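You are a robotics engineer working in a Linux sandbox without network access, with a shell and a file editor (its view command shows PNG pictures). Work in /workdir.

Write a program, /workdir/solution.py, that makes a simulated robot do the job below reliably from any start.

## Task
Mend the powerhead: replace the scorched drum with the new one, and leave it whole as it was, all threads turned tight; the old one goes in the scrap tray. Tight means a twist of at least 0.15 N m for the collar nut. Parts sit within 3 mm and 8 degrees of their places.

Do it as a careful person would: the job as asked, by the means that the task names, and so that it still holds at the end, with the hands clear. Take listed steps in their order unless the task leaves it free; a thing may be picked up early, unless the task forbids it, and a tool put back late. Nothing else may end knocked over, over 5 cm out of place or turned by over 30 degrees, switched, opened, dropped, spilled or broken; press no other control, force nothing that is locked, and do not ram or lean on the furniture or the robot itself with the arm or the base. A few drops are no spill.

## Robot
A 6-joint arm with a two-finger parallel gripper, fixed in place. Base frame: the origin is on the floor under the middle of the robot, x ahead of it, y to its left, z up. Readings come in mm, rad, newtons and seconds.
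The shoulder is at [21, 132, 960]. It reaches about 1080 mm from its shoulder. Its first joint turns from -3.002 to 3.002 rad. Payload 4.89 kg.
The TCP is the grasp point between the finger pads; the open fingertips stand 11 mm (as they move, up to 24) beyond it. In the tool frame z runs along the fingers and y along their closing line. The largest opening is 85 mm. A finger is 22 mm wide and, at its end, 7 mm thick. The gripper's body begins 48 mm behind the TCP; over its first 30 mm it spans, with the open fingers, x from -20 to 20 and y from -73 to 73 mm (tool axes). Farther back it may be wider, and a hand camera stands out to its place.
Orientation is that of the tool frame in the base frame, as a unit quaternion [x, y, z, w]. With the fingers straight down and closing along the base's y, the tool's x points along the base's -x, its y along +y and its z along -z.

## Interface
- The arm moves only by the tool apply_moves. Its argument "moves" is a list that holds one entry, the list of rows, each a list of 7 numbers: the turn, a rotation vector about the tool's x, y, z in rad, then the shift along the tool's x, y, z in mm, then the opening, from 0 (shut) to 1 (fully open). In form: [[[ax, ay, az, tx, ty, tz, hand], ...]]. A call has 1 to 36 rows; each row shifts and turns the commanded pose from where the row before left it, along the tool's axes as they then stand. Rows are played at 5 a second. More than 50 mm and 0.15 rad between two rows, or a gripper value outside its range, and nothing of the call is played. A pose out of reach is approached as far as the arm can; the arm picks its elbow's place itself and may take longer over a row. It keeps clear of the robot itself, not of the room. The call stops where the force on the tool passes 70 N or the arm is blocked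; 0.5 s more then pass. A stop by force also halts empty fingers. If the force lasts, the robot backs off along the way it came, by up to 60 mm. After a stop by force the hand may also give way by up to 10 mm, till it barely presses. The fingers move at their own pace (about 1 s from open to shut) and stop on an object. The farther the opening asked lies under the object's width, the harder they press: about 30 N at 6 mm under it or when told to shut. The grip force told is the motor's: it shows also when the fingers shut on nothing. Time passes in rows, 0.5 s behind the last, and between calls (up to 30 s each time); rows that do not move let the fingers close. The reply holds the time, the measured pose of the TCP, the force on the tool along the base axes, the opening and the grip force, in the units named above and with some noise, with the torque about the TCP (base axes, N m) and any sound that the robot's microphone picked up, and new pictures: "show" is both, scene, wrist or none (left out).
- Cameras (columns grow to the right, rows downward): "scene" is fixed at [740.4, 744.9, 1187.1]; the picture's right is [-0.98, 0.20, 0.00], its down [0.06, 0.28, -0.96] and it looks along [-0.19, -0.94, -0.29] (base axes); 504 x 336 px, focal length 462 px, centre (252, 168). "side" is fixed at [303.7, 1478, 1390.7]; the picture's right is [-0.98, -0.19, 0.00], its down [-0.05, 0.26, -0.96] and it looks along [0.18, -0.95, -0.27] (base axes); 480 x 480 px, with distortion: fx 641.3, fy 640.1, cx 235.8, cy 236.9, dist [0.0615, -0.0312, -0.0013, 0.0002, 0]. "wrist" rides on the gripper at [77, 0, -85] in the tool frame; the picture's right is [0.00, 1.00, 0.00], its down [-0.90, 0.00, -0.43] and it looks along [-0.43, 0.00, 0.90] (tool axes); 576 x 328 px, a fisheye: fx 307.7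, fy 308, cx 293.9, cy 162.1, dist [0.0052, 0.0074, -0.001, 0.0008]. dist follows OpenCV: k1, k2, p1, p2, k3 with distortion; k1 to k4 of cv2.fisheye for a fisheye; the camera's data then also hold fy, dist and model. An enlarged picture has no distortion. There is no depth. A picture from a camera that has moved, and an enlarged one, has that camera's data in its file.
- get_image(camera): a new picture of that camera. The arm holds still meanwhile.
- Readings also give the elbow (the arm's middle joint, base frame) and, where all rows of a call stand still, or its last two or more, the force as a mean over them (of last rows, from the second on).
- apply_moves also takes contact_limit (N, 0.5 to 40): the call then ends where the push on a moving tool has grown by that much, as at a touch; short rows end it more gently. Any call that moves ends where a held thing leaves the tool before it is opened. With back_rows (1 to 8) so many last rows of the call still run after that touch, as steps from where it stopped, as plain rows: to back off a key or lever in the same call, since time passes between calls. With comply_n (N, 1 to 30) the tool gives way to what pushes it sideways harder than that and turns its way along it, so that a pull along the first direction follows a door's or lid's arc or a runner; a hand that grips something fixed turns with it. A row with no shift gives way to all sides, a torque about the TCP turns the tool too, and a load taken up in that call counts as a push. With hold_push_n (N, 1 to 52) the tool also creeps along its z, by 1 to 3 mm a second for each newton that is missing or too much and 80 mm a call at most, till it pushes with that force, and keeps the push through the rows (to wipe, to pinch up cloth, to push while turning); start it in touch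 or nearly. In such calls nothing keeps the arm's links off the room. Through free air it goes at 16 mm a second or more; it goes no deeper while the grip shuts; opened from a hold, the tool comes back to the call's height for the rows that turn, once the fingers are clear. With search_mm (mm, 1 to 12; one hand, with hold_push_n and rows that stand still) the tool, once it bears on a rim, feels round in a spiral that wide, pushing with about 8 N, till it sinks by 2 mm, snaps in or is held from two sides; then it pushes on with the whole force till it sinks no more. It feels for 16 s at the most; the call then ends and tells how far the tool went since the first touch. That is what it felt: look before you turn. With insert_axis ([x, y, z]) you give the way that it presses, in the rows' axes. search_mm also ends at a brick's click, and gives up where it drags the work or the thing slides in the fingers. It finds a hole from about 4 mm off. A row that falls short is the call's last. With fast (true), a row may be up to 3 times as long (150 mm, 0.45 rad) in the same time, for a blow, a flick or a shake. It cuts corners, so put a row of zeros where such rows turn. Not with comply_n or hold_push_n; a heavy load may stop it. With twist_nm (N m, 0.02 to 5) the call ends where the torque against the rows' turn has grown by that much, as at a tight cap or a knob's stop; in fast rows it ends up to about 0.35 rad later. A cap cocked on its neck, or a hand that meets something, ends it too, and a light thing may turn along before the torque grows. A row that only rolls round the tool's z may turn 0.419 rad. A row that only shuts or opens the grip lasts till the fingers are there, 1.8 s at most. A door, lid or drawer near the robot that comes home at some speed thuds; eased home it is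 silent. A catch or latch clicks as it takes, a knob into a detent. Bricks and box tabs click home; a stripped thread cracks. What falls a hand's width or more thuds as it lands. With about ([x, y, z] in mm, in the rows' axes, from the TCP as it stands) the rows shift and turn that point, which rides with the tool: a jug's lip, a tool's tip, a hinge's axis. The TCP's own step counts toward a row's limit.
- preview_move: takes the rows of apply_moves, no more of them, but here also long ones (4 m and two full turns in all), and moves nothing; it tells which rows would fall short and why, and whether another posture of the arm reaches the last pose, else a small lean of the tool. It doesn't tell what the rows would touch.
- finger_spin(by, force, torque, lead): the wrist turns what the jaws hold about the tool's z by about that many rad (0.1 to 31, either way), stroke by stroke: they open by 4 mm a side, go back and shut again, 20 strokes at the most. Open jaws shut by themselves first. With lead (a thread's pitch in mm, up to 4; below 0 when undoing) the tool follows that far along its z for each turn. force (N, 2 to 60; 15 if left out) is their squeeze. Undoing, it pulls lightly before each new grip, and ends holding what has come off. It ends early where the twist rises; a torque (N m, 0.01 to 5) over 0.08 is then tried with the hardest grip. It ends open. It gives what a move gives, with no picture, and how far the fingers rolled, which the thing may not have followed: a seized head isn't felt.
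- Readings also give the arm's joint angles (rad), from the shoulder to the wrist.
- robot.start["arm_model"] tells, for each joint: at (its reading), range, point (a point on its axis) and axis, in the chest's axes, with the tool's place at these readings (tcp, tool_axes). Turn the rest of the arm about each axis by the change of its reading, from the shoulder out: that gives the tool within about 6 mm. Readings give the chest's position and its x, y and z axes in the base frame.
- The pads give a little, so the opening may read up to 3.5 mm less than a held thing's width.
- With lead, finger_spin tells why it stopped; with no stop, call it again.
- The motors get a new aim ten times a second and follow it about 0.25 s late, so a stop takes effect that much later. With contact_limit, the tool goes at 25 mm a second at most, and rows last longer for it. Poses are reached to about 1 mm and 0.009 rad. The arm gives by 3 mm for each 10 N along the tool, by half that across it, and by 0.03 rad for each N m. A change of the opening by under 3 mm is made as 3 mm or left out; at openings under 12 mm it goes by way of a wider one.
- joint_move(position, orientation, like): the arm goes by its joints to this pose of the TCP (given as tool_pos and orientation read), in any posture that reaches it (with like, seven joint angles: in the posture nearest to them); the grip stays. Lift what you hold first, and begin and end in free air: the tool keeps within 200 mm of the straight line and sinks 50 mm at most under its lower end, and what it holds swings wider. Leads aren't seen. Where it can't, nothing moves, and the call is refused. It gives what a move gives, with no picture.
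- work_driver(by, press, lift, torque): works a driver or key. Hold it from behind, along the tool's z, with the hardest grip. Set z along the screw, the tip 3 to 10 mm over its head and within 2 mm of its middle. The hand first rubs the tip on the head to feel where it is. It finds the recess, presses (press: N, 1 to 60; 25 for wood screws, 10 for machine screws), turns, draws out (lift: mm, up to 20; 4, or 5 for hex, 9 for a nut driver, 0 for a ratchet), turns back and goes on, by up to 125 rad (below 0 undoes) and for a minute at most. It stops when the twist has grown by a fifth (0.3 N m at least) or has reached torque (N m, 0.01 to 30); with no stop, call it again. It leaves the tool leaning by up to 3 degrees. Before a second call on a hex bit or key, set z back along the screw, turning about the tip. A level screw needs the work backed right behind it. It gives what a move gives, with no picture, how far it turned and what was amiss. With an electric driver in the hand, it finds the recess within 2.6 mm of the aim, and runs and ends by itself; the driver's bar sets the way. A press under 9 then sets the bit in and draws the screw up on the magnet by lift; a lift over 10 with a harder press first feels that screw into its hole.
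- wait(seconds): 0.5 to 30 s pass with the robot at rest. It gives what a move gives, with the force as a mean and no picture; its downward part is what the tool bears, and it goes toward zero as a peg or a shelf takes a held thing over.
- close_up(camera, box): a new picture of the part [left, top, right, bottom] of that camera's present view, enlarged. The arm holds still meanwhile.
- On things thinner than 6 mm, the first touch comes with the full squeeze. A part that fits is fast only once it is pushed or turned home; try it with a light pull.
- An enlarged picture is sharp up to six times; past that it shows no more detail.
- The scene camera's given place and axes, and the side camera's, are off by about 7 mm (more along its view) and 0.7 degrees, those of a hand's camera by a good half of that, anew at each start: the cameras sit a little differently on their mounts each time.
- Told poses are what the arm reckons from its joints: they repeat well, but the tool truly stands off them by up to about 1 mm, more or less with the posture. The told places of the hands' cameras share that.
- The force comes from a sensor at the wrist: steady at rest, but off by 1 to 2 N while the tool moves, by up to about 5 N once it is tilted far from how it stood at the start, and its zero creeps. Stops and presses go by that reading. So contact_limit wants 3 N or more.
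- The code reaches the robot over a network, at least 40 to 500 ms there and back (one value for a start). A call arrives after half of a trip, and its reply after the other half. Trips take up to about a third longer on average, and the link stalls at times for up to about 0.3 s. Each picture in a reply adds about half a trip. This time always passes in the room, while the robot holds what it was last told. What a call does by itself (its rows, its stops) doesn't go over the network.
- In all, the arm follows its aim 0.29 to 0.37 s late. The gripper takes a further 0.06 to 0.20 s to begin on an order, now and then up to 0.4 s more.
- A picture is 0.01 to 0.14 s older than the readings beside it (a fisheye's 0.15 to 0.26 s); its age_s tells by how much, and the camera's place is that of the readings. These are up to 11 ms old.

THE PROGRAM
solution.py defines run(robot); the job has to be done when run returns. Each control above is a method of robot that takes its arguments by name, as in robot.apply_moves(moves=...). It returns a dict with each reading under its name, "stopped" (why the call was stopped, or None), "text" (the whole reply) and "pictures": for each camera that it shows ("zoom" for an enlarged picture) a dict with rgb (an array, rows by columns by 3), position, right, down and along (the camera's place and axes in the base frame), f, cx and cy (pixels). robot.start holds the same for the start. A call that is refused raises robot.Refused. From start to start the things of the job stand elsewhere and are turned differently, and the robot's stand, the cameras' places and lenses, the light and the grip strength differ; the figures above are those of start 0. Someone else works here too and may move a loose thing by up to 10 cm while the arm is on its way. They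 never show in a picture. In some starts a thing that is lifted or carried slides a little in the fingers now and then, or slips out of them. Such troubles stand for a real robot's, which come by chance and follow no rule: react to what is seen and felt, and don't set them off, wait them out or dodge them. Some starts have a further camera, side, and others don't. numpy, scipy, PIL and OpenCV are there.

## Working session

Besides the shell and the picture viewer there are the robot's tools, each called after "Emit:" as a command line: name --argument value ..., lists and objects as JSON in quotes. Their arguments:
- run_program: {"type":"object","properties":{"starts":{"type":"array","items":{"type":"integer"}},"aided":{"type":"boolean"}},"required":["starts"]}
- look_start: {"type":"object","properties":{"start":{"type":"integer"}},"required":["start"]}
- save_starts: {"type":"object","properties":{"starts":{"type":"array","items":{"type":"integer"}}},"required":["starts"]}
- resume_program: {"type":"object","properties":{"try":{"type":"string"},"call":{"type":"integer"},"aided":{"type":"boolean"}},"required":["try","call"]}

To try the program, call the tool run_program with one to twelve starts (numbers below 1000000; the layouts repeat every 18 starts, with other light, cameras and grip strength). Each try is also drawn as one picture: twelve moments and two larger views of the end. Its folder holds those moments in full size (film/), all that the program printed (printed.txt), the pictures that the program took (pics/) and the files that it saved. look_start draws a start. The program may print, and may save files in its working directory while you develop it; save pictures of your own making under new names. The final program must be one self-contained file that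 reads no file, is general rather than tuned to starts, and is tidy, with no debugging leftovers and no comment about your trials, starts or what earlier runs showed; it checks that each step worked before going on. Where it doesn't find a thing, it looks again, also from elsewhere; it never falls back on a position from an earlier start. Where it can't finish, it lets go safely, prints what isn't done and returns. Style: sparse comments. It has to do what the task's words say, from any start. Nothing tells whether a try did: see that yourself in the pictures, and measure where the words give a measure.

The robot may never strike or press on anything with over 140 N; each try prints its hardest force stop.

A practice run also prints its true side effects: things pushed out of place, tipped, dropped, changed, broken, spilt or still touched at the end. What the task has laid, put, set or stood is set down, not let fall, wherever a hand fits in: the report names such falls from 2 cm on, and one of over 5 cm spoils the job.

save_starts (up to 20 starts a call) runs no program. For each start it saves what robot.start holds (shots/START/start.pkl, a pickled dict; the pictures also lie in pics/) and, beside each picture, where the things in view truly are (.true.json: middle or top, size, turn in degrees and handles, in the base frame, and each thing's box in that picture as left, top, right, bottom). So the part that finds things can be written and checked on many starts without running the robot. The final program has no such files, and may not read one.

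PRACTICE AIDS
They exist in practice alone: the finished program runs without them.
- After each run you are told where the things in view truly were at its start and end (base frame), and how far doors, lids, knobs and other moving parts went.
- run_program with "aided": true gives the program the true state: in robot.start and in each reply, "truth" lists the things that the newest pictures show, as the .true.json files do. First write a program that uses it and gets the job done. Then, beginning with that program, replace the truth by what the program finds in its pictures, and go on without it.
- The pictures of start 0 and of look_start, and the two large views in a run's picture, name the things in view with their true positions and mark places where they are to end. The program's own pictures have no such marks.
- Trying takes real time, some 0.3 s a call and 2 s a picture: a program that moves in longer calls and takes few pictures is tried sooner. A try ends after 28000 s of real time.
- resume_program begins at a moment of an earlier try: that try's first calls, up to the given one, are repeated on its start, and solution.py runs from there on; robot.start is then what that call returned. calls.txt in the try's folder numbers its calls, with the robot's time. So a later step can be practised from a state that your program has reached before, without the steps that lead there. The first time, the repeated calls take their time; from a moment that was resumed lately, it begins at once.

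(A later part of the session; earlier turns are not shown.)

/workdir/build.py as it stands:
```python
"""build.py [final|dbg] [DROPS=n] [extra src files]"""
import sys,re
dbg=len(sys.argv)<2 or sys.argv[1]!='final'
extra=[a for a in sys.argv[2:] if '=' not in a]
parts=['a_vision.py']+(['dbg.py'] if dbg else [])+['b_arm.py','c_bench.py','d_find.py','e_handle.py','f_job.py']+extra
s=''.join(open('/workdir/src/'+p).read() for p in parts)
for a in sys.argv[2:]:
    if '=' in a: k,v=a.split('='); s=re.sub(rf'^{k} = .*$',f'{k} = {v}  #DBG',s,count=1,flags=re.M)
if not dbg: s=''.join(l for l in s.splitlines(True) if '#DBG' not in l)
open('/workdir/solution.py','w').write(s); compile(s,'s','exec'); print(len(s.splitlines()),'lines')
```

Emit:
run_program --starts '[108,109,110,111,112,113,114,115,116,117,118,119]'

```text
start 108: the program ran to its end; ended at 924 s after 401 calls; force stops 0; side effects: none; picture: runs/036_start108/film.png
truly, at the start (base frame, mm): new drum middle [746.0, -3.0, 734.0], turned 161.0 degrees; rim sprocket middle [619.0, -208.0, 829.0], turned -135.0 degrees; clutch cover middle [586.0, -241.0, 846.0], turned -135.0 degrees; collar nut middle [564.0, -263.0, 859.0], turned -135.0 degrees; collar nut middle [530.0, -297.0, 859.0], turned -135.0 degrees; scorched drum middle [619.0, -208.0, 821.0], turned -135.0 degrees; scrap tray top [842.0, -113.0, 724.0], turned -135.0 degrees
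truly, at the end (base frame, mm): new drum middle [619.0, -208.0, 821.0], turned 166.0 degrees; rim sprocket middle [619.0, -208.0, 829.0], turned -133.0 degrees; clutch cover middle [586.0, -241.0, 846.0], turned -135.0 degrees; collar nut middle [564.0, -263.0, 859.0], turned -44.0 degrees; collar nut middle [530.0, -297.0, 859.0], turned -53.0 degrees; scorched drum middle [842.0, -112.0, 738.0], turned -136.0 degrees; scrap tray top [842.0, -113.0, 724.0], turned -135.0 degrees; scrap tray middle [842.0, -113.0, 734.0], turned -135.0 degrees
Done: the new drum is fitted, both nuts are tight, and the scorched drum is in the tray.

start 109: the program ran to its end; ended at 848 s after 373 calls; force stops 0; side effects: none; picture: runs/036_start109/film.png
truly, at the start (base frame, mm): new drum middle [741.0, -234.0, 734.0], turned 43.0 degrees; clutch cover middle [586.0, -453.0, 846.0], turned -135.0 degrees; collar nut middle [564.0, -475.0, 859.0], turned -135.0 degrees; collar nut middle [531.0, -509.0, 859.0], turned -135.0 degrees; scorched drum middle [619.0, -420.0, 821.0], turned -135.0 degrees; scrap tray top [842.0, -325.0, 724.0], turned -135.0 degrees
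truly, at the end (base frame, mm): new drum middle [619.0, -421.0, 821.0], turned 45.0 degrees; clutch cover middle [587.0, -453.0, 846.0], turned -135.0 degrees; collar nut middle [564.0, -475.0, 859.0], turned -57.0 degrees; collar nut middle [531.0, -509.0, 859.0], turned -66.0 degrees; scorched drum middle [841.0, -324.0, 738.0], turned -136.0 degrees; scrap tray top [842.0, -325.0, 724.0], turned -135.0 degrees; scrap tray middle [842.0, -325.0, 734.0], turned -135.0 degrees; clutch leaflet middle [834.0, -604.0, 853.0], turned -136.0 degrees
Done: the new drum is fitted, both nuts are tight, and the scorched drum is in the tray.

start 110: the program ran to its end; ended at 815 s after 378 calls; force stops 0; side effects: none; picture: runs/036_start110/film.png
truly, at the start (base frame, mm): new drum middle [843.0, -69.0, 734.0], turned 47.0 degrees; clutch cover middle [657.0, -312.0, 846.0], turned -135.0 degrees; collar nut middle [635.0, -334.0, 859.0], turned -135.0 degrees; collar nut middle [601.0, -367.0, 859.0], turned -135.0 degrees; scorched drum middle [690.0, -279.0, 821.0], turned -135.0 degrees; scrap tray top [912.0, -183.0, 724.0], turned -135.0 degrees; clutch parts board middle [481.0, -466.0, 729.0], turned -135.0 degrees
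truly, at the end (base frame, mm): new drum middle [689.0, -279.0, 821.0], turned 45.0 degrees; clutch cover middle [657.0, -312.0, 846.0], turned -135.0 degrees; collar nut middle [635.0, -334.0, 859.0], turned -46.0 degrees; collar nut middle [601.0, -367.0, 859.0], turned -51.0 degrees; scorched drum middle [912.0, -182.0, 738.0], turned -135.0 degrees; scrap tray top [912.0, -183.0, 724.0], turned -135.0 degrees; scrap tray middle [912.0, -183.0, 734.0], turned -135.0 degrees
Done: the new drum is fitted, both nuts are tight, and the scorched drum is in the tray.

start 111: the program ran to its end; ended at 1039 s after 435 calls; force stops 0; side effects: none; picture: runs/036_start111/film.png
truly, at the start (base frame, mm): new drum middle [699.0, -153.0, 734.0], turned 22.0 degrees; clutch cover middle [586.0, -382.0, 846.0], turned -135.0 degrees; collar nut middle [564.0, -404.0, 859.0], turned -135.0 degrees; collar nut middle [531.0, -438.0, 859.0], turned -135.0 degrees; scorched drum middle [619.0, -350.0, 821.0], turned -135.0 degrees; scrap tray top [834.0, -217.0, 724.0], turned -52.0 degrees; clutch parts board middle [410.0, -537.0, 729.0], turned -135.0 degrees
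truly, at the end (base frame, mm): new drum middle [619.0, -350.0, 821.0], turned 48.0 degrees; clutch cover middle [586.0, -382.0, 846.0], turned -135.0 degrees; collar nut middle [564.0, -404.0, 859.0], turned -55.0 degrees; collar nut middle [531.0, -438.0, 859.0], turned -61.0 degrees; scorched drum middle [832.0, -215.0, 738.0], turned -135.0 degrees; scrap tray top [834.0, -217.0, 724.0], turned -52.0 degrees; scrap tray middle [834.0, -217.0, 734.0], turned -52.0 degrees; clutch leaflet middle [723.0, -516.0, 853.0], turned -134.0 degrees
Done: the new drum is fitted, both nuts are tight, and the scorched drum is in the tray.

start 112: the program ran to its end; ended at 845 s after 390 calls; force stops 0; side effects: none; picture: runs/036_start112/film.png
truly, at the start (base frame, mm): new drum middle [890.0, -171.0, 734.0], turned -103.0 degrees; clutch cover middle [692.0, -418.0, 846.0], turned -135.0 degrees; collar nut middle [671.0, -440.0, 859.0], turned -135.0 degrees; collar nut middle [637.0, -474.0, 859.0], turned -135.0 degrees; scorched drum middle [725.0, -385.0, 821.0], turned -135.0 degrees; scrap tray top [948.0, -290.0, 724.0], turned -135.0 degrees
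truly, at the end (base frame, mm): new drum middle [725.0, -385.0, 821.0], turned -75.0 degrees; clutch cover middle [692.0, -417.0, 846.0], turned -135.0 degrees; collar nut middle [671.0, -440.0, 859.0], turned -48.0 degrees; collar nut middle [637.0, -474.0, 859.0], turned -56.0 degrees; scorched drum middle [940.0, -286.0, 738.0], turned -135.0 degrees; scrap tray top [948.0, -290.0, 724.0], turned -135.0 degrees; scrap tray middle [948.0, -290.0, 734.0], turned -135.0 degrees
Done: the new drum is fitted, both nuts are tight, and the scorched drum is in the tray.

start 113: the program ran to its end; ended at 959 s after 391 calls; force stops 0; side effects: none; picture: runs/036_start113/film.png
truly, at the start (base frame, mm): new drum middle [793.0, -188.0, 734.0], turned 53.0 degrees; rim sprocket middle [584.0, -456.0, 829.0], turned -135.0 degrees; clutch cover middle [551.0, -488.0, 846.0], turned -135.0 degrees; collar nut middle [529.0, -510.0, 859.0], turned -135.0 degrees; collar nut middle [495.0, -544.0, 859.0], turned -135.0 degrees; scorched drum middle [584.0, -456.0, 821.0], turned -135.0 degrees; scrap tray top [806.0, -360.0, 724.0], turned -135.0 degrees
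truly, at the end (base frame, mm): new drum middle [583.0, -456.0, 821.0], turned 44.0 degrees; rim sprocket middle [583.0, -456.0, 829.0], turned -136.0 degrees; clutch cover middle [552.0, -489.0, 846.0], turned -135.0 degrees; collar nut middle [529.0, -510.0, 859.0], turned -62.0 degrees; collar nut middle [495.0, -544.0, 859.0], turned -66.0 degrees; scorched drum middle [806.0, -360.0, 738.0], turned -135.0 degrees; scrap tray top [806.0, -360.0, 724.0], turned -135.0 degrees; scrap tray middle [806.0, -360.0, 734.0], turned -135.0 degrees; clutch leaflet middle [807.0, -619.0, 853.0], turned -133.0 degrees
Done: the new drum is fitted, both nuts are tight, and the scorched drum is in the tray.

start 114: the program ran to its end; ended at 775 s after 368 calls; force stops 0; side effects: none; picture: runs/036_start114/film.png
truly, at the start (base frame, mm): new drum middle [878.0, -102.0, 734.0], turned 49.0 degrees; clutch cover middle [657.0, -382.0, 846.0], turned -135.0 degrees; collar nut middle [635.0, -404.0, 859.0], turned -135.0 degrees; collar nut middle [601.0, -438.0, 859.0], turned -135.0 degrees; scorched drum middle [690.0, -350.0, 821.0], turned -135.0 degrees; scrap tray top [912.0, -254.0, 724.0], turned -135.0 degrees
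truly, at the end (base frame, mm): new drum middle [690.0, -350.0, 821.0], turned 46.0 degrees; clutch cover middle [657.0, -383.0, 846.0], turned -135.0 degrees; collar nut middle [635.0, -404.0, 859.0], turned -50.0 degrees; collar nut middle [601.0, -438.0, 859.0], turned -56.0 degrees; scorched drum middle [912.0, -253.0, 738.0], turned -135.0 degrees; scrap tray top [912.0, -254.0, 724.0], turned -135.0 degrees; scrap tray middle [912.0, -254.0, 734.0], turned -135.0 degrees
Done: the new drum is fitted, both nuts are tight, and the scorched drum is in the tray.

start 115: the program ran to its end; ended at 1025 s after 494 calls; force stops 0; side effects: none; picture: runs/036_start115/film.png
truly, at the start (base frame, mm): new drum middle [720.0, -212.0, 734.0], turned 108.0 degrees; clutch cover middle [586.0, -453.0, 846.0], turned -135.0 degrees; collar nut middle [564.0, -475.0, 859.0], turned -135.0 degrees; collar nut middle [531.0, -509.0, 859.0], turned -135.0 degrees; scorched drum middle [619.0, -420.0, 821.0], turned -135.0 degrees; scrap tray top [842.0, -325.0, 724.0], turned -135.0 degrees
truly, at the end (base frame, mm): new drum middle [619.0, -420.0, 821.0], turned 104.0 degrees; clutch cover middle [587.0, -453.0, 846.0], turned -135.0 degrees; collar nut middle [564.0, -475.0, 859.0], turned -178.0 degrees; collar nut middle [531.0, -509.0, 859.0], turned 57.0 degrees; scorched drum middle [841.0, -324.0, 738.0], turned -135.0 degrees; scrap tray top [842.0, -325.0, 724.0], turned -135.0 degrees; scrap tray middle [842.0, -325.0, 734.0], turned -135.0 degrees
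Done: the new drum is fitted, both nuts are tight, and the scorched drum is in the tray.

start 116: the program crashed; ended at 414 s after 182 calls; force stops 0; side effects: clutch side drum is still touched; picture: runs/036_start116/film.png
truly, at the start (base frame, mm): new drum middle [715.0, -111.0, 734.0], turned 159.0 degrees; clutch cover middle [586.0, -312.0, 846.0], turned -135.0 degrees; collar nut middle [564.0, -334.0, 859.0], turned -135.0 degrees; collar nut middle [530.0, -368.0, 859.0], turned -135.0 degrees; scorched drum middle [619.0, -279.0, 821.0], turned -135.0 degrees; scrap tray top [841.0, -184.0, 724.0], turned -135.0 degrees; clutch parts board middle [410.0, -467.0, 729.0], turned -135.0 degrees
truly, at the end (base frame, mm): new drum middle [620.0, -279.0, 859.0], turned 165.0 degrees; rim sprocket middle [427.0, -481.0, 734.0], turned -136.0 degrees; cup washer middle [358.0, -591.0, 723.0], turned -135.0 degrees; clutch cover middle [244.0, -691.0, 740.0], turned -135.0 degrees; retaining collar middle [390.0, -526.0, 735.0], turned -135.0 degrees; collar nut middle [351.0, -487.0, 736.0], turned 165.0 degrees; collar nut middle [313.0, -548.0, 726.0], turned 164.0 degrees; scorched drum middle [841.0, -184.0, 738.0], turned -135.0 degrees; scrap tray top [841.0, -184.0, 724.0], turned -135.0 degrees; clutch leaflet middle [713.0, -486.0, 853.0], turned -136.0 degrees; scrap tray middle [841.0, -184.0, 734.0], turned -135.0 degrees; clutch parts board middle [410.0, -467.0, 729.0], turned -135.0 degrees
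Traceback (most recent call last):
  File "solution.py", line 1753, in run
    todo[0][1]()
    ~~~~~~~~~~^^
  File "solution.py", line 1645, in fit_new_drum
    self.fit(self.new_drum, self.shaft, [SHAFT_TOP - 8], self.frame.yaw)
    ~~~~~~~~^^^^^^^^^^^^^^^^^^^^^^^^^^^^^^^^^^^^^^^^^^^^^^^^^^^^^^^^^^^^
  File "solution.py", line 1641, in fit
    self.again(step)
    ~~~~~~~~~~^^^^^^
  File "solution.py", line 1457, in again
    return step()
  File "solution.py", line 1638, in step
    self.lower_onto(axis, gates, part.seat + proud)
    ~~~~~~~~~~~~~~~^^^^^^^^^^^^^^^^^^^^^^^^^^^^^^^^
  File "solution.py", line 1616, in lower_onto
    self.park(part)
    ~~~~~~~~~^^^^^^
  File "solution.py", line 1523, in park
    place, _ = self.land(part.home, self.pose_for(part.home, tool_axes(self.usual_yaw(part))))
                                    ~~~~~~~~~~~~~^^^^^^^^^^^^^^^^^^^^^^^^^^^^^^^^^^^^^^^^^^^^
  File "solution.py", line 1181, in pose_for
    return np.array([*tcp, nearest(yaw, np.mean(self.arm.yaw_limits(tcp))), *lean])
                    ^^^^^^^^^^^^^^^^^^^^^^^^^^^^^^^^^^^^^^^^^^^^^^^^^^^^^^^^^^^^^^
TypeError: Value after * must be an iterable, not NoneType

start 117: the program ran to its end; ended at 783 s after 352 calls; force stops 0; side effects: none; picture: runs/036_start117/film.png
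truly, at the start (base frame, mm): new drum middle [860.0, -193.0, 734.0], turned 83.0 degrees; rim sprocket middle [689.0, -421.0, 829.0], turned -135.0 degrees; clutch cover middle [657.0, -453.0, 846.0], turned -135.0 degrees; collar nut middle [635.0, -475.0, 859.0], turned -135.0 degrees; collar nut middle [601.0, -509.0, 859.0], turned -135.0 degrees; scorched drum middle [689.0, -421.0, 821.0], turned -135.0 degrees; scrap tray top [912.0, -325.0, 724.0], turned -135.0 degrees; clutch parts board middle [481.0, -608.0, 729.0], turned -135.0 degrees
truly, at the end (base frame, mm): new drum middle [690.0, -421.0, 821.0], turned 104.0 degrees; rim sprocket middle [690.0, -421.0, 829.0], turned -136.0 degrees; clutch cover middle [658.0, -453.0, 846.0], turned -135.0 degrees; collar nut middle [635.0, -475.0, 859.0], turned -53.0 degrees; collar nut middle [601.0, -509.0, 859.0], turned -61.0 degrees; scorched drum middle [905.0, -322.0, 738.0], turned -135.0 degrees; scrap tray top [912.0, -325.0, 724.0], turned -135.0 degrees; scrap tray middle [912.0, -325.0, 734.0], turned -135.0 degrees; clutch leaflet middle [912.0, -600.0, 853.0], turned -139.0 degrees
Done: the new drum is fitted, both nuts are tight, and the scorched drum is in the tray.

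start 118: the program ran to its end; ended at 812 s after 370 calls; force stops 0; side effects: none; picture: runs/036_start118/film.png
truly, at the start (base frame, mm): new drum middle [715.0, -130.0, 734.0], turned -179.0 degrees; clutch cover middle [586.0, -312.0, 846.0], turned -135.0 degrees; collar nut middle [564.0, -334.0, 859.0], turned -135.0 degrees; collar nut middle [530.0, -368.0, 859.0], turned -135.0 degrees; scorched drum middle [619.0, -279.0, 821.0], turned -135.0 degrees; scrap tray top [841.0, -184.0, 724.0], turned -135.0 degrees
truly, at the end (base frame, mm): new drum middle [619.0, -279.0, 821.0], turned 164.0 degrees; clutch cover middle [586.0, -312.0, 846.0], turned -135.0 degrees; collar nut middle [564.0, -334.0, 859.0], turned -51.0 degrees; collar nut middle [530.0, -368.0, 859.0], turned -58.0 degrees; scorched drum middle [841.0, -184.0, 738.0], turned -135.0 degrees; scrap tray top [841.0, -184.0, 724.0], turned -135.0 degrees; scrap tray middle [841.0, -184.0, 734.0], turned -135.0 degrees
Done: the new drum is fitted, both nuts are tight, and the scorched drum is in the tray.

start 119: the program ran to its end; ended at 955 s after 420 calls; force stops 0; side effects: none; picture: runs/036_start119/film.png
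truly, at the start (base frame, mm): new drum middle [855.0, -196.0, 734.0], turned 97.0 degrees; clutch cover middle [657.0, -453.0, 846.0], turned -135.0 degrees; collar nut middle [635.0, -475.0, 859.0], turned -135.0 degrees; collar nut middle [601.0, -509.0, 859.0], turned -135.0 degrees; scorched drum middle [689.0, -421.0, 821.0], turned -135.0 degrees; scrap tray top [912.0, -325.0, 724.0], turned -135.0 degrees
truly, at the end (base frame, mm): new drum middle [689.0, -421.0, 821.0], turned 106.0 degrees; clutch cover middle [657.0, -454.0, 846.0], turned -135.0 degrees; collar nut middle [635.0, -475.0, 859.0], turned -53.0 degrees; collar nut middle [601.0, -509.0, 859.0], turned -60.0 degrees; scorched drum middle [905.0, -322.0, 738.0], turned -135.0 degrees; scrap tray top [912.0, -325.0, 724.0], turned -135.0 degrees; scrap tray middle [912.0, -325.0, 734.0], turned -135.0 degrees
Done: the new drum is fitted, both nuts are tight, and the scorched drum is in the tray.
```

```bash
cd /workdir && ls runs/036_start116 runs/036_start116/pics | tail -30 && tail -32 runs/036_start116/calls.txt | cut -c1-420
```

```text
132_wrist.json
132_wrist.png
134_zoom.json
134_zoom.png
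139_zoom.json
139_zoom.png
147_zoom.json
147_zoom.png
152_zoom.json
152_zoom.png
160_zoom.json
160_zoom.png
166_zoom.json
166_zoom.png
174_zoom.json
174_zoom.png
179_zoom.json
179_zoom.png
182_wrist.json
182_wrist.png
188_wrist.json
188_wrist.png
191_zoom.json
191_zoom.png
193_zoom.json
193_zoom.png
199_zoom.json
199_zoom.png
202_zoom.json
202_zoom.png
151 359.0 s apply_moves
152 361.1 s apply_moves
153 362.4 s apply_moves
154 363.8 s apply_moves
155 367.8 s apply_moves
156 367.8 s get_image
157 371.9 s apply_moves
158 372.0 s close_up
159 374.8 s apply_moves
160 374.9 s close_up
161 376.8 s apply_moves
162 378.3 s apply_moves
163 379.3 s apply_moves
164 380.3 s apply_moves
165 381.8 s apply_moves
166 381.9 s close_up
167 383.2 s apply_moves
168 386.7 s apply_moves
169 386.8 s close_up
170 388.9 s apply_moves
171 389.9 s apply_moves
172 390.9 s apply_moves
173 394.9 s apply_moves
174 396.7 s apply_moves
175 397.9 s apply_moves
176 399.1 s apply_moves
177 400.9 s apply_moves
178 407.3 s apply_moves
179 408.6 s apply_moves
180 410.4 s apply_moves
181 411.6 s apply_moves
182 414.2 s apply_moves
```

View /workdir/runs/036_start116/film.png

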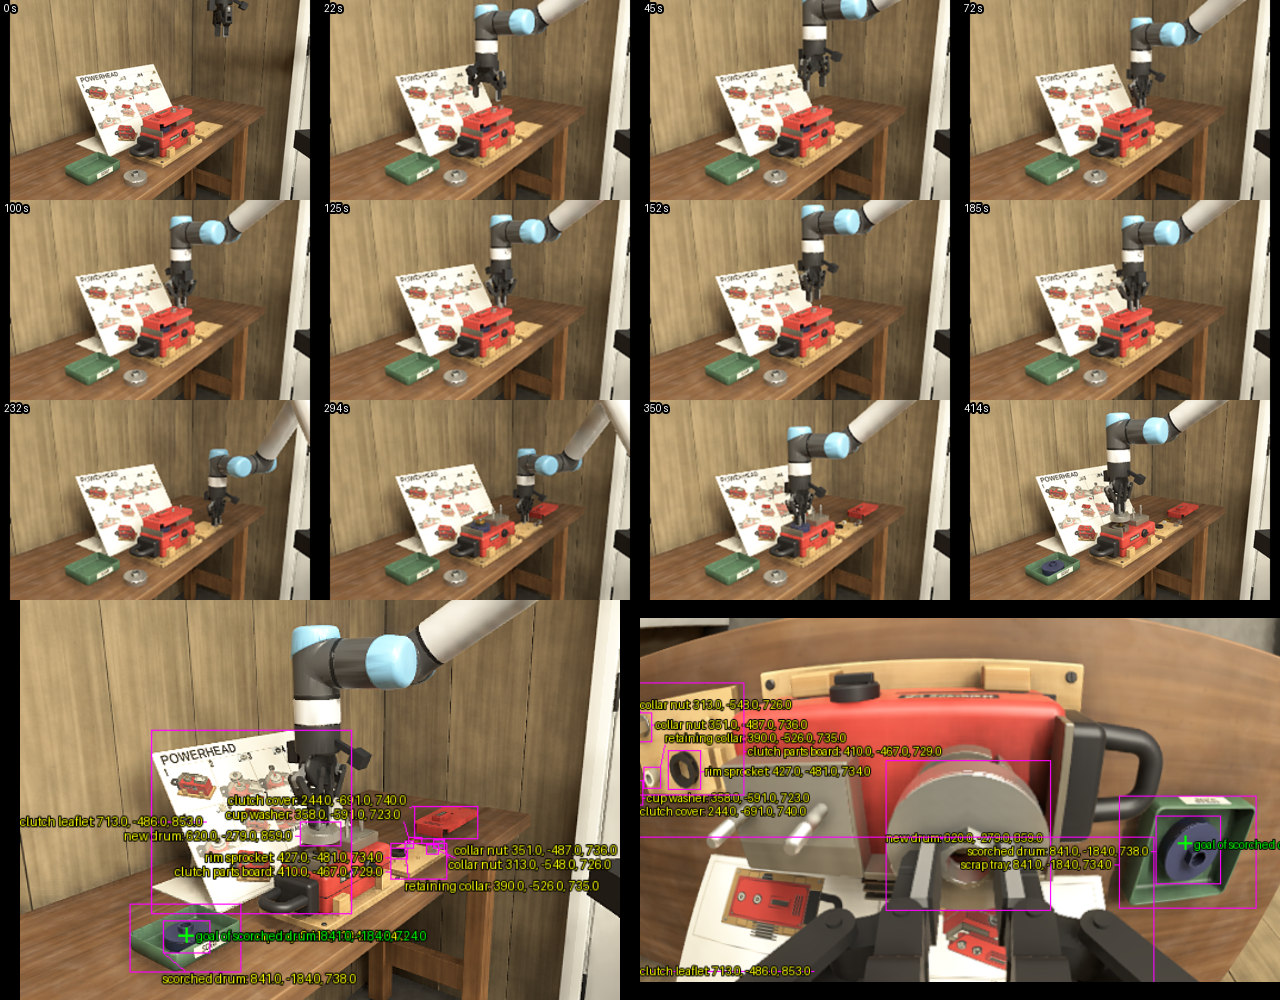

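```bash
cd /workdir && python3 - <<'EOF'
from PIL import Image
ims=[Image.open(f'runs/036_start116/pics/{n}_zoom.png').convert('RGB') for n in (191,193,199,202)]
print([i.size for i in ims])
W=480
ims=[i.resize((W,int(W*i.size[1]/i.size[0]))) for i in ims]
o=Image.new('RGB',(W*2,W*2))
for k,i in enumerate(ims): o.paste(i,((k%2)*W,(k//2)*W))
o.save('/tmp/m116.png')
EOF
cat src/dbg.py | head -80; ls runs/036_start116
```

```text
[(576, 576), (576, 576), (576, 576), (576, 576)]

import pickle, sys, json  #DBG
DROPS = 0  #DBG
ONLY = ''  #DBG
DRILL = 0  #DBG
DBG = dict(frame=None, n=0, shots=0, truth=None, fire=False, left=0)  #DBG
np.set_printoptions(suppress=True, precision=2, linewidth=200)  #DBG
def note(*a):  #DBG
    with open('log.txt', 'a') as f: print(*a, file=f)  #DBG
def loc(p):  #DBG
    F = DBG['frame']  #DBG
    return np.round(p[:3] if F is None else F.local(np.array(p[:3])), 1)  #DBG
def trace(arm, n, options, last):  #DBG
    r = arm.reply  #DBG
    if DBG['fire'] and last:  #DBG
        DBG['fire'] = False; arm.stopped = 'FORCED: left the tool'; arm.opening = 0.  #DBG
    extra = {k: v for k, v in r.items() if k not in ('time_s','tool_pos','orientation','ft_force','torque','gripper_width','grip_force','joint angles','elbow','chest position','chest axes','text','pictures','truth','stopped','arm_model','mean force') and not k.startswith(('joints allow','stopped in'))}  #DBG
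    fr = sys._getframe(2); names = []  #DBG
    while fr and len(names) < 2:  #DBG
        if fr.f_code.co_name not in ('follow', 'move', 'shift', '<genexpr>'): names.append(fr.f_code.co_name)  #DBG
        fr = fr.f_back  #DBG
    note(f"  [{r['time_s']:.0f}] {'<'.join(names)} n={n} {list(options.values()) or ''} p={loc(arm.pos)} d={np.round(loc(arm.aim) - loc(arm.pos), 1)} yaw={np.degrees(arm.yaw):.0f} f={arm.force} tz={arm.torque[2]} w={arm.width} {arm.stopped[:48]} {extra or ''}")  #DBG
def note_truth(reply, arm):  #DBG
    DBG['shots'] += 1  #DBG
    DBG['truth'] = reply.get('truth')  #DBG
    with open('cams.txt', 'a') as f: print(json.dumps([DBG['shots'], list(reply['pictures']), list(arm.pos + arm.axes @ arm.lens_pos), DBG['truth'], list(arm.pos), arm.axes.tolist(), [list(map(float, p[k])) for p in reply['pictures'].values() for k in ('position', 'right', 'down', 'along')], 'wrist' in reply['pictures']]), file=f)  #DBG
def true(name):  #DBG
    return ' '.join(f"T{loc(np.array(t['centre']))} y{t['yaw']:.0f} t{t['tilt']} z{t['foot_top_z']}" for t in DBG['truth'] or [] if t['name'] == name and 'centre' in t)  #DBG
def show(tag, fit, name=''):  #DBG
    note(f"{tag} #{DBG['shots']}: {loc(fit.pos)} yaw={np.degrees(fit.yaw):.1f} s={fit.score:.2f} {true(name)}")  #DBG
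def plan_drops(robot):  #DBG
    DBG['rng'] = np.random.default_rng(int(abs(robot.start['pictures']['wrist']['rgb'].astype(int).sum())))  #DBG
    DBG['left'] = DROPS  #DBG
def sabotage(arm, rows):  #DBG
    job = DBG.get('job')  #DBG
    if DBG['left'] and job.held and len(rows) > 7 and ONLY in job.held.name and not any(sys._getframe(k).f_code.co_name in ('rescue', 'turn_up') for k in (2, 3, 4, 5, 6)) and DBG['rng'].random() < (1 if DRILL else 0.75 if ONLY else 0.45):  #DBG
        k = int(DBG['rng'].integers(int(len(rows) * (0.25 if DRILL else 0.1)), int(len(rows) * (0.7 if DRILL else 0.9))))  #DBG
        DBG['left'] -= 1; DBG['fire'] = True  #DBG
        return rows[:k] + [row[:6] + [min(job.held.width + 25, 85)] for row in rows[k:k + 4]]  #DBG
    return rows  #DBG
calls.txt
film
film.png
pics
printed.txt
solution.py
```

View /tmp/m116.png

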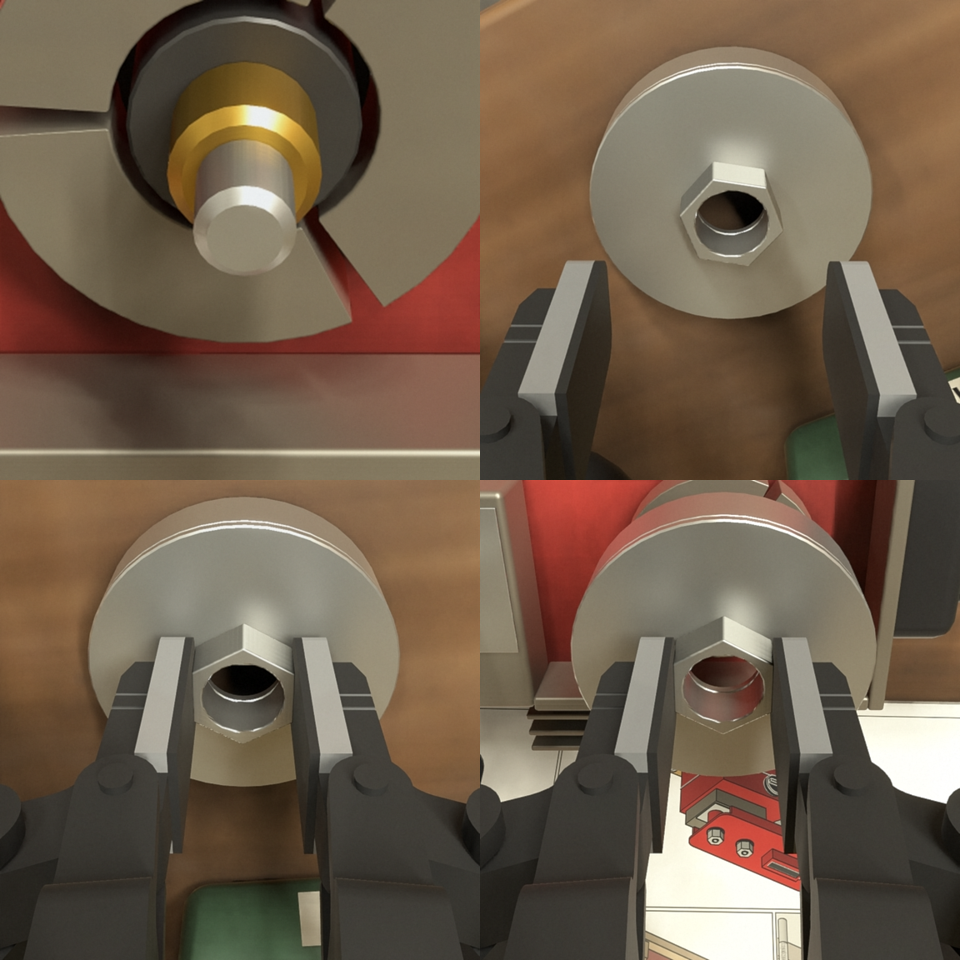

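```bash
cd /workdir && python3 build.py dbg && grep -n -A28 "def follow_slide" src/f_job.py
```

```text
1839 lines
114:    def follow_slide(self):
115-        """See whether the held part has slid along the fingers, and allow for it."""
116-        arm, part = self.arm, self.carried()
117-        view = arm.close_up(part.pos, part.radius + 9)
118-        self.carried()
119-        fit = measure(view, part.outline, part.pos, 1.5, part.yaw)
120-        show(f'inhand {part.name} {apart(fit.pos, part.pos):.2f}', fit, part.name)  #DBG
121-        if fit.score > 0.4 and apart(fit.pos, part.pos) < 0.6:
122-            return
123-        slid = best(match(view, part.outline, part.pos - UP * d, 0.4, 5, (part.yaw,))
124-                    for d in np.arange(-1, part.depth, 0.4))
125-        show(f'SLID {part.name} {slid.pos[2] - part.pos[2]:.2f}', slid, part.name)  #DBG
126-        if slid.score > 0.4:
127-            self.grasp = (slid.pos - arm.pos) @ arm.axes
128-
129-    def lower_onto(self, axis, gates, seat):
130-        """Lower the held part along an axis, lined up anew above each gate, until its top is at seat."""
131-        arm, part = self.arm, self.held
132-
133-        def at(top):
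134-            return level(axis, self.z(top)) - tool_axes(arm.aim[3]) @ self.grasp
135-
136-        def short():
137-            return self.carried().pos[2] - self.z(seat)
138-
139-        self.follow_slide()
140-        for attempt in range(3):
141-            for gate in gates:
142-                above = at(gate + part.height + 2)
```

Emit:
run_program --starts '[116]' --aided true

```text
start 116: the program ran to its end; ended at 939 s after 452 calls; force stops 0; side effects: none; picture: runs/037_start116/film.png
truly, at the start (base frame, mm): new drum middle [715.0, -111.0, 734.0], turned 159.0 degrees; clutch cover middle [586.0, -312.0, 846.0], turned -135.0 degrees; collar nut middle [564.0, -334.0, 859.0], turned -135.0 degrees; collar nut middle [530.0, -368.0, 859.0], turned -135.0 degrees; scorched drum middle [619.0, -279.0, 821.0], turned -135.0 degrees; scrap tray top [841.0, -184.0, 724.0], turned -135.0 degrees; clutch parts board middle [410.0, -467.0, 729.0], turned -135.0 degrees
truly, at the end (base frame, mm): new drum middle [619.0, -279.0, 821.0], turned 164.0 degrees; rim sprocket middle [618.0, -279.0, 829.0], turned -135.0 degrees; clutch cover middle [586.0, -312.0, 846.0], turned -135.0 degrees; collar nut middle [564.0, -334.0, 859.0], turned -50.0 degrees; collar nut middle [530.0, -368.0, 859.0], turned 5.0 degrees; scorched drum middle [841.0, -183.0, 738.0], turned -135.0 degrees; scrap tray top [841.0, -184.0, 724.0], turned -135.0 degrees; scrap tray middle [841.0, -184.0, 734.0], turned -135.0 degrees
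Done: the new drum is fitted, both nuts are tight, and the scorched drum is in the tray.
```

```bash
cd /workdir && grep -n "inhand\|SLID\|RETRY" runs/037_start116/log.txt; grep -n -A14 "inhand new drum" runs/037_start116/log.txt | cut -c1-200 | head -30; cat > solution.py <<'EOF'
import numpy as np
def run(robot):
    r = robot.start
    print({k: r[k] for k in ('tool_pos', 'orientation', 'ft_force', 'torque', 'gripper_width', 'stopped')})
    r = robot.get_image(camera='wrist')
    for t in r['truth']:
        if t['name'] in ('new drum',): print(t)
EOF
```

```text
54:RETRY a part slipped out of the fingers [405.6 -25.7  45.8]
75:RETRY a part slipped out of the fingers [406.1 -24.3  40.8]
251:inhand new drum 0.29 #56: [ -0.5  -0.2 159.9] yaw=-14.8 s=0.42 T[  0.4   0.6 146.5] y165 t0 z[852.0, 880.0]
277:inhand rim sprocket 0.21 #60: [  0.1  -0.7 149.5] yaw=-134.5 s=0.59 T[  1.1  -0.1 145.5] y-135 t0 z[861.0, 870.0]
301:inhand cup washer 0.16 #64: [ -0.7   0.4 145.8] yaw=-135.4 s=0.54 T[ -0.4   1.3 143.5] y-136 t0 z[860.0, 866.0]
328:inhand retaining collar 0.65 #68: [ -1.3   0.5 150.5] yaw=-134.9 s=0.40 T[ -0.4   1.3 145.5] y-135 t0 z[859.0, 870.0]
329:SLID retaining collar -0.60 #68: [ -1.5   0.3 149.9] yaw=-134.9 s=0.41 T[ -0.4   1.3 145.5] y-135 t0 z[859.0, 870.0]
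369:RETRY a part slipped out of the fingers [364.6  15.8  85.6]
414:inhand clutch cover 0.34 #88: [ 13.2   0.5 196.6] yaw=-135.2 s=0.73 T[ 46.3   1.2 177.5] y-135 t0 z[877.0, 917.0]
436:inhand collar nut 0.40 #92: [ 77.9   0.7 171.8] yaw=26.3 s=0.49 T[ 78.1   0.4 165.5] y-34 t0 z[879.0, 892.0] T[406.2 -24.3   6.5] y-135 t0 z[720.0, 733.0]
479:inhand collar nut 0.06 #96: [124.7   0.5 170.6] yaw=-98.7 s=0.48 T[ 78.1   0.4 139.5] y-50 t0 z[852.0, 865.0] T[124.8   0.3 164.5] y21 t0 z[878.0, 891.0]
251:inhand new drum 0.29 #56: [ -0.5  -0.2 159.9] yaw=-14.8 s=0.42 T[  0.4   0.6 146.5] y165 t0 z[852.0, 880.0]
252-  [486] lower_onto<step n=3 [6.0] p=[ -0.6  -0.5 162.6] d=[ 0.6 -0.2  0.1] yaw=134 f=[ 0.3  0.1 -1.7] tz=0.03 w=20.7  
253-  [486] settle<lower_onto n=1  p=[ -0.6  -0.5 162.5] d=[ 0.6 -0.2  0.2] yaw=134 f=[ 0.4  0.  -1.7] tz=0.01 w=20.7  
254-  [488] settle<lower_onto n=1  p=[  1.2  -1.  163.1] d=[-1.2  0.3 -0.4] yaw=134 f=[ 0.9 -0.2 -1.6] tz=0.02 w=20.7  
255-  [488] settle<lower_onto n=1  p=[ -0.4  -0.5 162.5] d=[ 0.4 -0.2  0.2] yaw=134 f=[ 0.6 -0.2 -1.4] tz=0.02 w=20.7  
256-  [489] settle<lower_onto n=1  p=[ -0.4  -0.5 162.5] d=[ 0.4 -0.2  0.2] yaw=134 f=[ 0.3 -0.2 -1.4] tz=0.03 w=20.7  
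257-  [490] settle<lower_onto n=1  p=[ -0.4  -0.6 162.9] d=[ 0.4 -0.1 -0.2] yaw=134 f=[ 0.2 -0.4 -1.3] tz=0.03 w=20.7  
258-  [495] lower_onto<step n=19 [6.0] p=[ -0.1  -0.5 129.2] d=[ 0.1 -0.2 -4.1] yaw=134 f=[ 0.7 -0.2  1. ] tz=0.02 w=20.7 stopped in row 19: the force on the tool changed 
259-lowered new drum short 0.3 xy [ -0.1   0.2 -12. ] [ 0.7 -0.2  1. ]
260-  [496] fingers<withdraw n=2  p=[ -0.1  -0.5 129.3] d=[ 0.   0.  -0.1] yaw=134 f=[ 0.48 -0.18  0.62] tz=0.02 w=32.9  
261-  [498] withdraw<check_seated n=3  p=[ -0.1  -0.7 157.4] d=[ 0.1  0.1 -0.2] yaw=134 f=[ 0.01  0.49 -0.1 ] tz=-0.02 w=32.9  
262-fitted new drum 0.36 #57: [ -0.1  -0.4 114. ] yaw=-14.6 s=0.52 T[  0.4   0.6 101.5] y164 t0 z[807.0, 834.0]
263-===== fit the rim sprocket
264-  [502] travel<spot n=13  p=[278.3   5.8  69.6] d=[-0.3  1.4 -0.6] yaw=135 f=[ 0.76 -0.16 -0.2 ] tz=0.03 w=56.8  
265-spot rim sprocket #58: [277.7   6.9  19. ] yaw=-134.3 s=0.80 T[279.    7.1  14.5] y-134 t0 z[730.0, 739.0]
```

Emit:
resume_program --try "runs/036_start116" --call 169 --aided true

```text
start 116: the program ran to its end; ended at 387 s after 1 calls; force stops 0; side effects: clutch side drum is still touched; picture: runs/038_start116/film.png
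truly, at the start (base frame, mm): new drum middle [715.0, -111.0, 734.0], turned 159.0 degrees; clutch cover middle [586.0, -312.0, 846.0], turned -135.0 degrees; collar nut middle [564.0, -334.0, 859.0], turned -135.0 degrees; collar nut middle [530.0, -368.0, 859.0], turned -135.0 degrees; scorched drum middle [619.0, -279.0, 821.0], turned -135.0 degrees; scrap tray top [841.0, -184.0, 724.0], turned -135.0 degrees; clutch parts board middle [410.0, -467.0, 729.0], turned -135.0 degrees
truly, at the end (base frame, mm): new drum middle [618.0, -279.0, 864.0], turned 165.0 degrees; rim sprocket middle [427.0, -481.0, 734.0], turned -136.0 degrees; cup washer middle [358.0, -591.0, 723.0], turned -135.0 degrees; clutch cover middle [244.0, -691.0, 740.0], turned -135.0 degrees; retaining collar middle [390.0, -526.0, 735.0], turned -135.0 degrees; collar nut middle [351.0, -487.0, 736.0], turned 165.0 degrees; collar nut middle [313.0, -548.0, 726.0], turned 164.0 degrees; scorched drum middle [841.0, -184.0, 738.0], turned -135.0 degrees; scrap tray top [841.0, -184.0, 724.0], turned -135.0 degrees; clutch leaflet middle [713.0, -486.0, 853.0], turned -136.0 degrees; scrap tray middle [841.0, -184.0, 734.0], turned -135.0 degrees; clutch parts board middle [410.0, -467.0, 729.0], turned -135.0 degrees
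{'tool_pos': [618.3, -277.7, 895.4], 'orientation': [0.383, 0.924, 0.001, 0.002], 'ft_force': [0.0, 0.6, -1.7], 'torque': [-0.07, 0.0, -0.01], 'gripper_width': 20.7, 'stopped': None}
{'name': 'new drum', 'centre': [618.0, -279.0, 864.0], 'size': [68.0, 68.0, 28.0], 'yaw': 165.0, 'tilt': 0, 'foot_top_z': [850.0, 878.0]}
```

Emit:
resume_program --try "runs/036_start116" --call 173 --aided true

```text
start 116: the program ran to its end; ended at 395 s after 1 calls; force stops 0; side effects: clutch side drum is still touched; picture: runs/039_start116/film.png
truly, at the start (base frame, mm): new drum middle [715.0, -111.0, 734.0], turned 159.0 degrees; clutch cover middle [586.0, -312.0, 846.0], turned -135.0 degrees; collar nut middle [564.0, -334.0, 859.0], turned -135.0 degrees; collar nut middle [530.0, -368.0, 859.0], turned -135.0 degrees; scorched drum middle [619.0, -279.0, 821.0], turned -135.0 degrees; scrap tray top [841.0, -184.0, 724.0], turned -135.0 degrees; clutch parts board middle [410.0, -467.0, 729.0], turned -135.0 degrees
truly, at the end (base frame, mm): new drum middle [619.0, -279.0, 821.0], turned 165.0 degrees; rim sprocket middle [427.0, -481.0, 734.0], turned -136.0 degrees; cup washer middle [358.0, -591.0, 723.0], turned -135.0 degrees; clutch cover middle [244.0, -691.0, 740.0], turned -135.0 degrees; retaining collar middle [390.0, -526.0, 735.0], turned -135.0 degrees; collar nut middle [351.0, -487.0, 736.0], turned 165.0 degrees; collar nut middle [313.0, -548.0, 726.0], turned 164.0 degrees; scorched drum middle [841.0, -184.0, 738.0], turned -135.0 degrees; scrap tray top [841.0, -184.0, 724.0], turned -135.0 degrees; clutch leaflet middle [713.0, -486.0, 853.0], turned -136.0 degrees; scrap tray middle [841.0, -184.0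, 734.0], turned -135.0 degrees; clutch parts board middle [410.0, -467.0, 729.0], turned -135.0 degrees
{'tool_pos': [619.0, -278.0, 852.8], 'orientation': [0.383, 0.924, 0.0, -0.002], 'ft_force': [-0.5, 0.3, -1.4], 'torque': [-0.04, -0.08, 0.01], 'gripper_width': 20.7, 'stopped': "stopped in row 17: the force on the tool changed by as much as was asked; the commanded pose now lies on the row's line, as far along as the tool got"}
{'name': 'new drum', 'centre': [619.0, -279.0, 821.0], 'size': [68.0, 68.0, 28.0], 'yaw': 165.0, 'tilt': 0, 'foot_top_z': [807.0, 835.0]}
```

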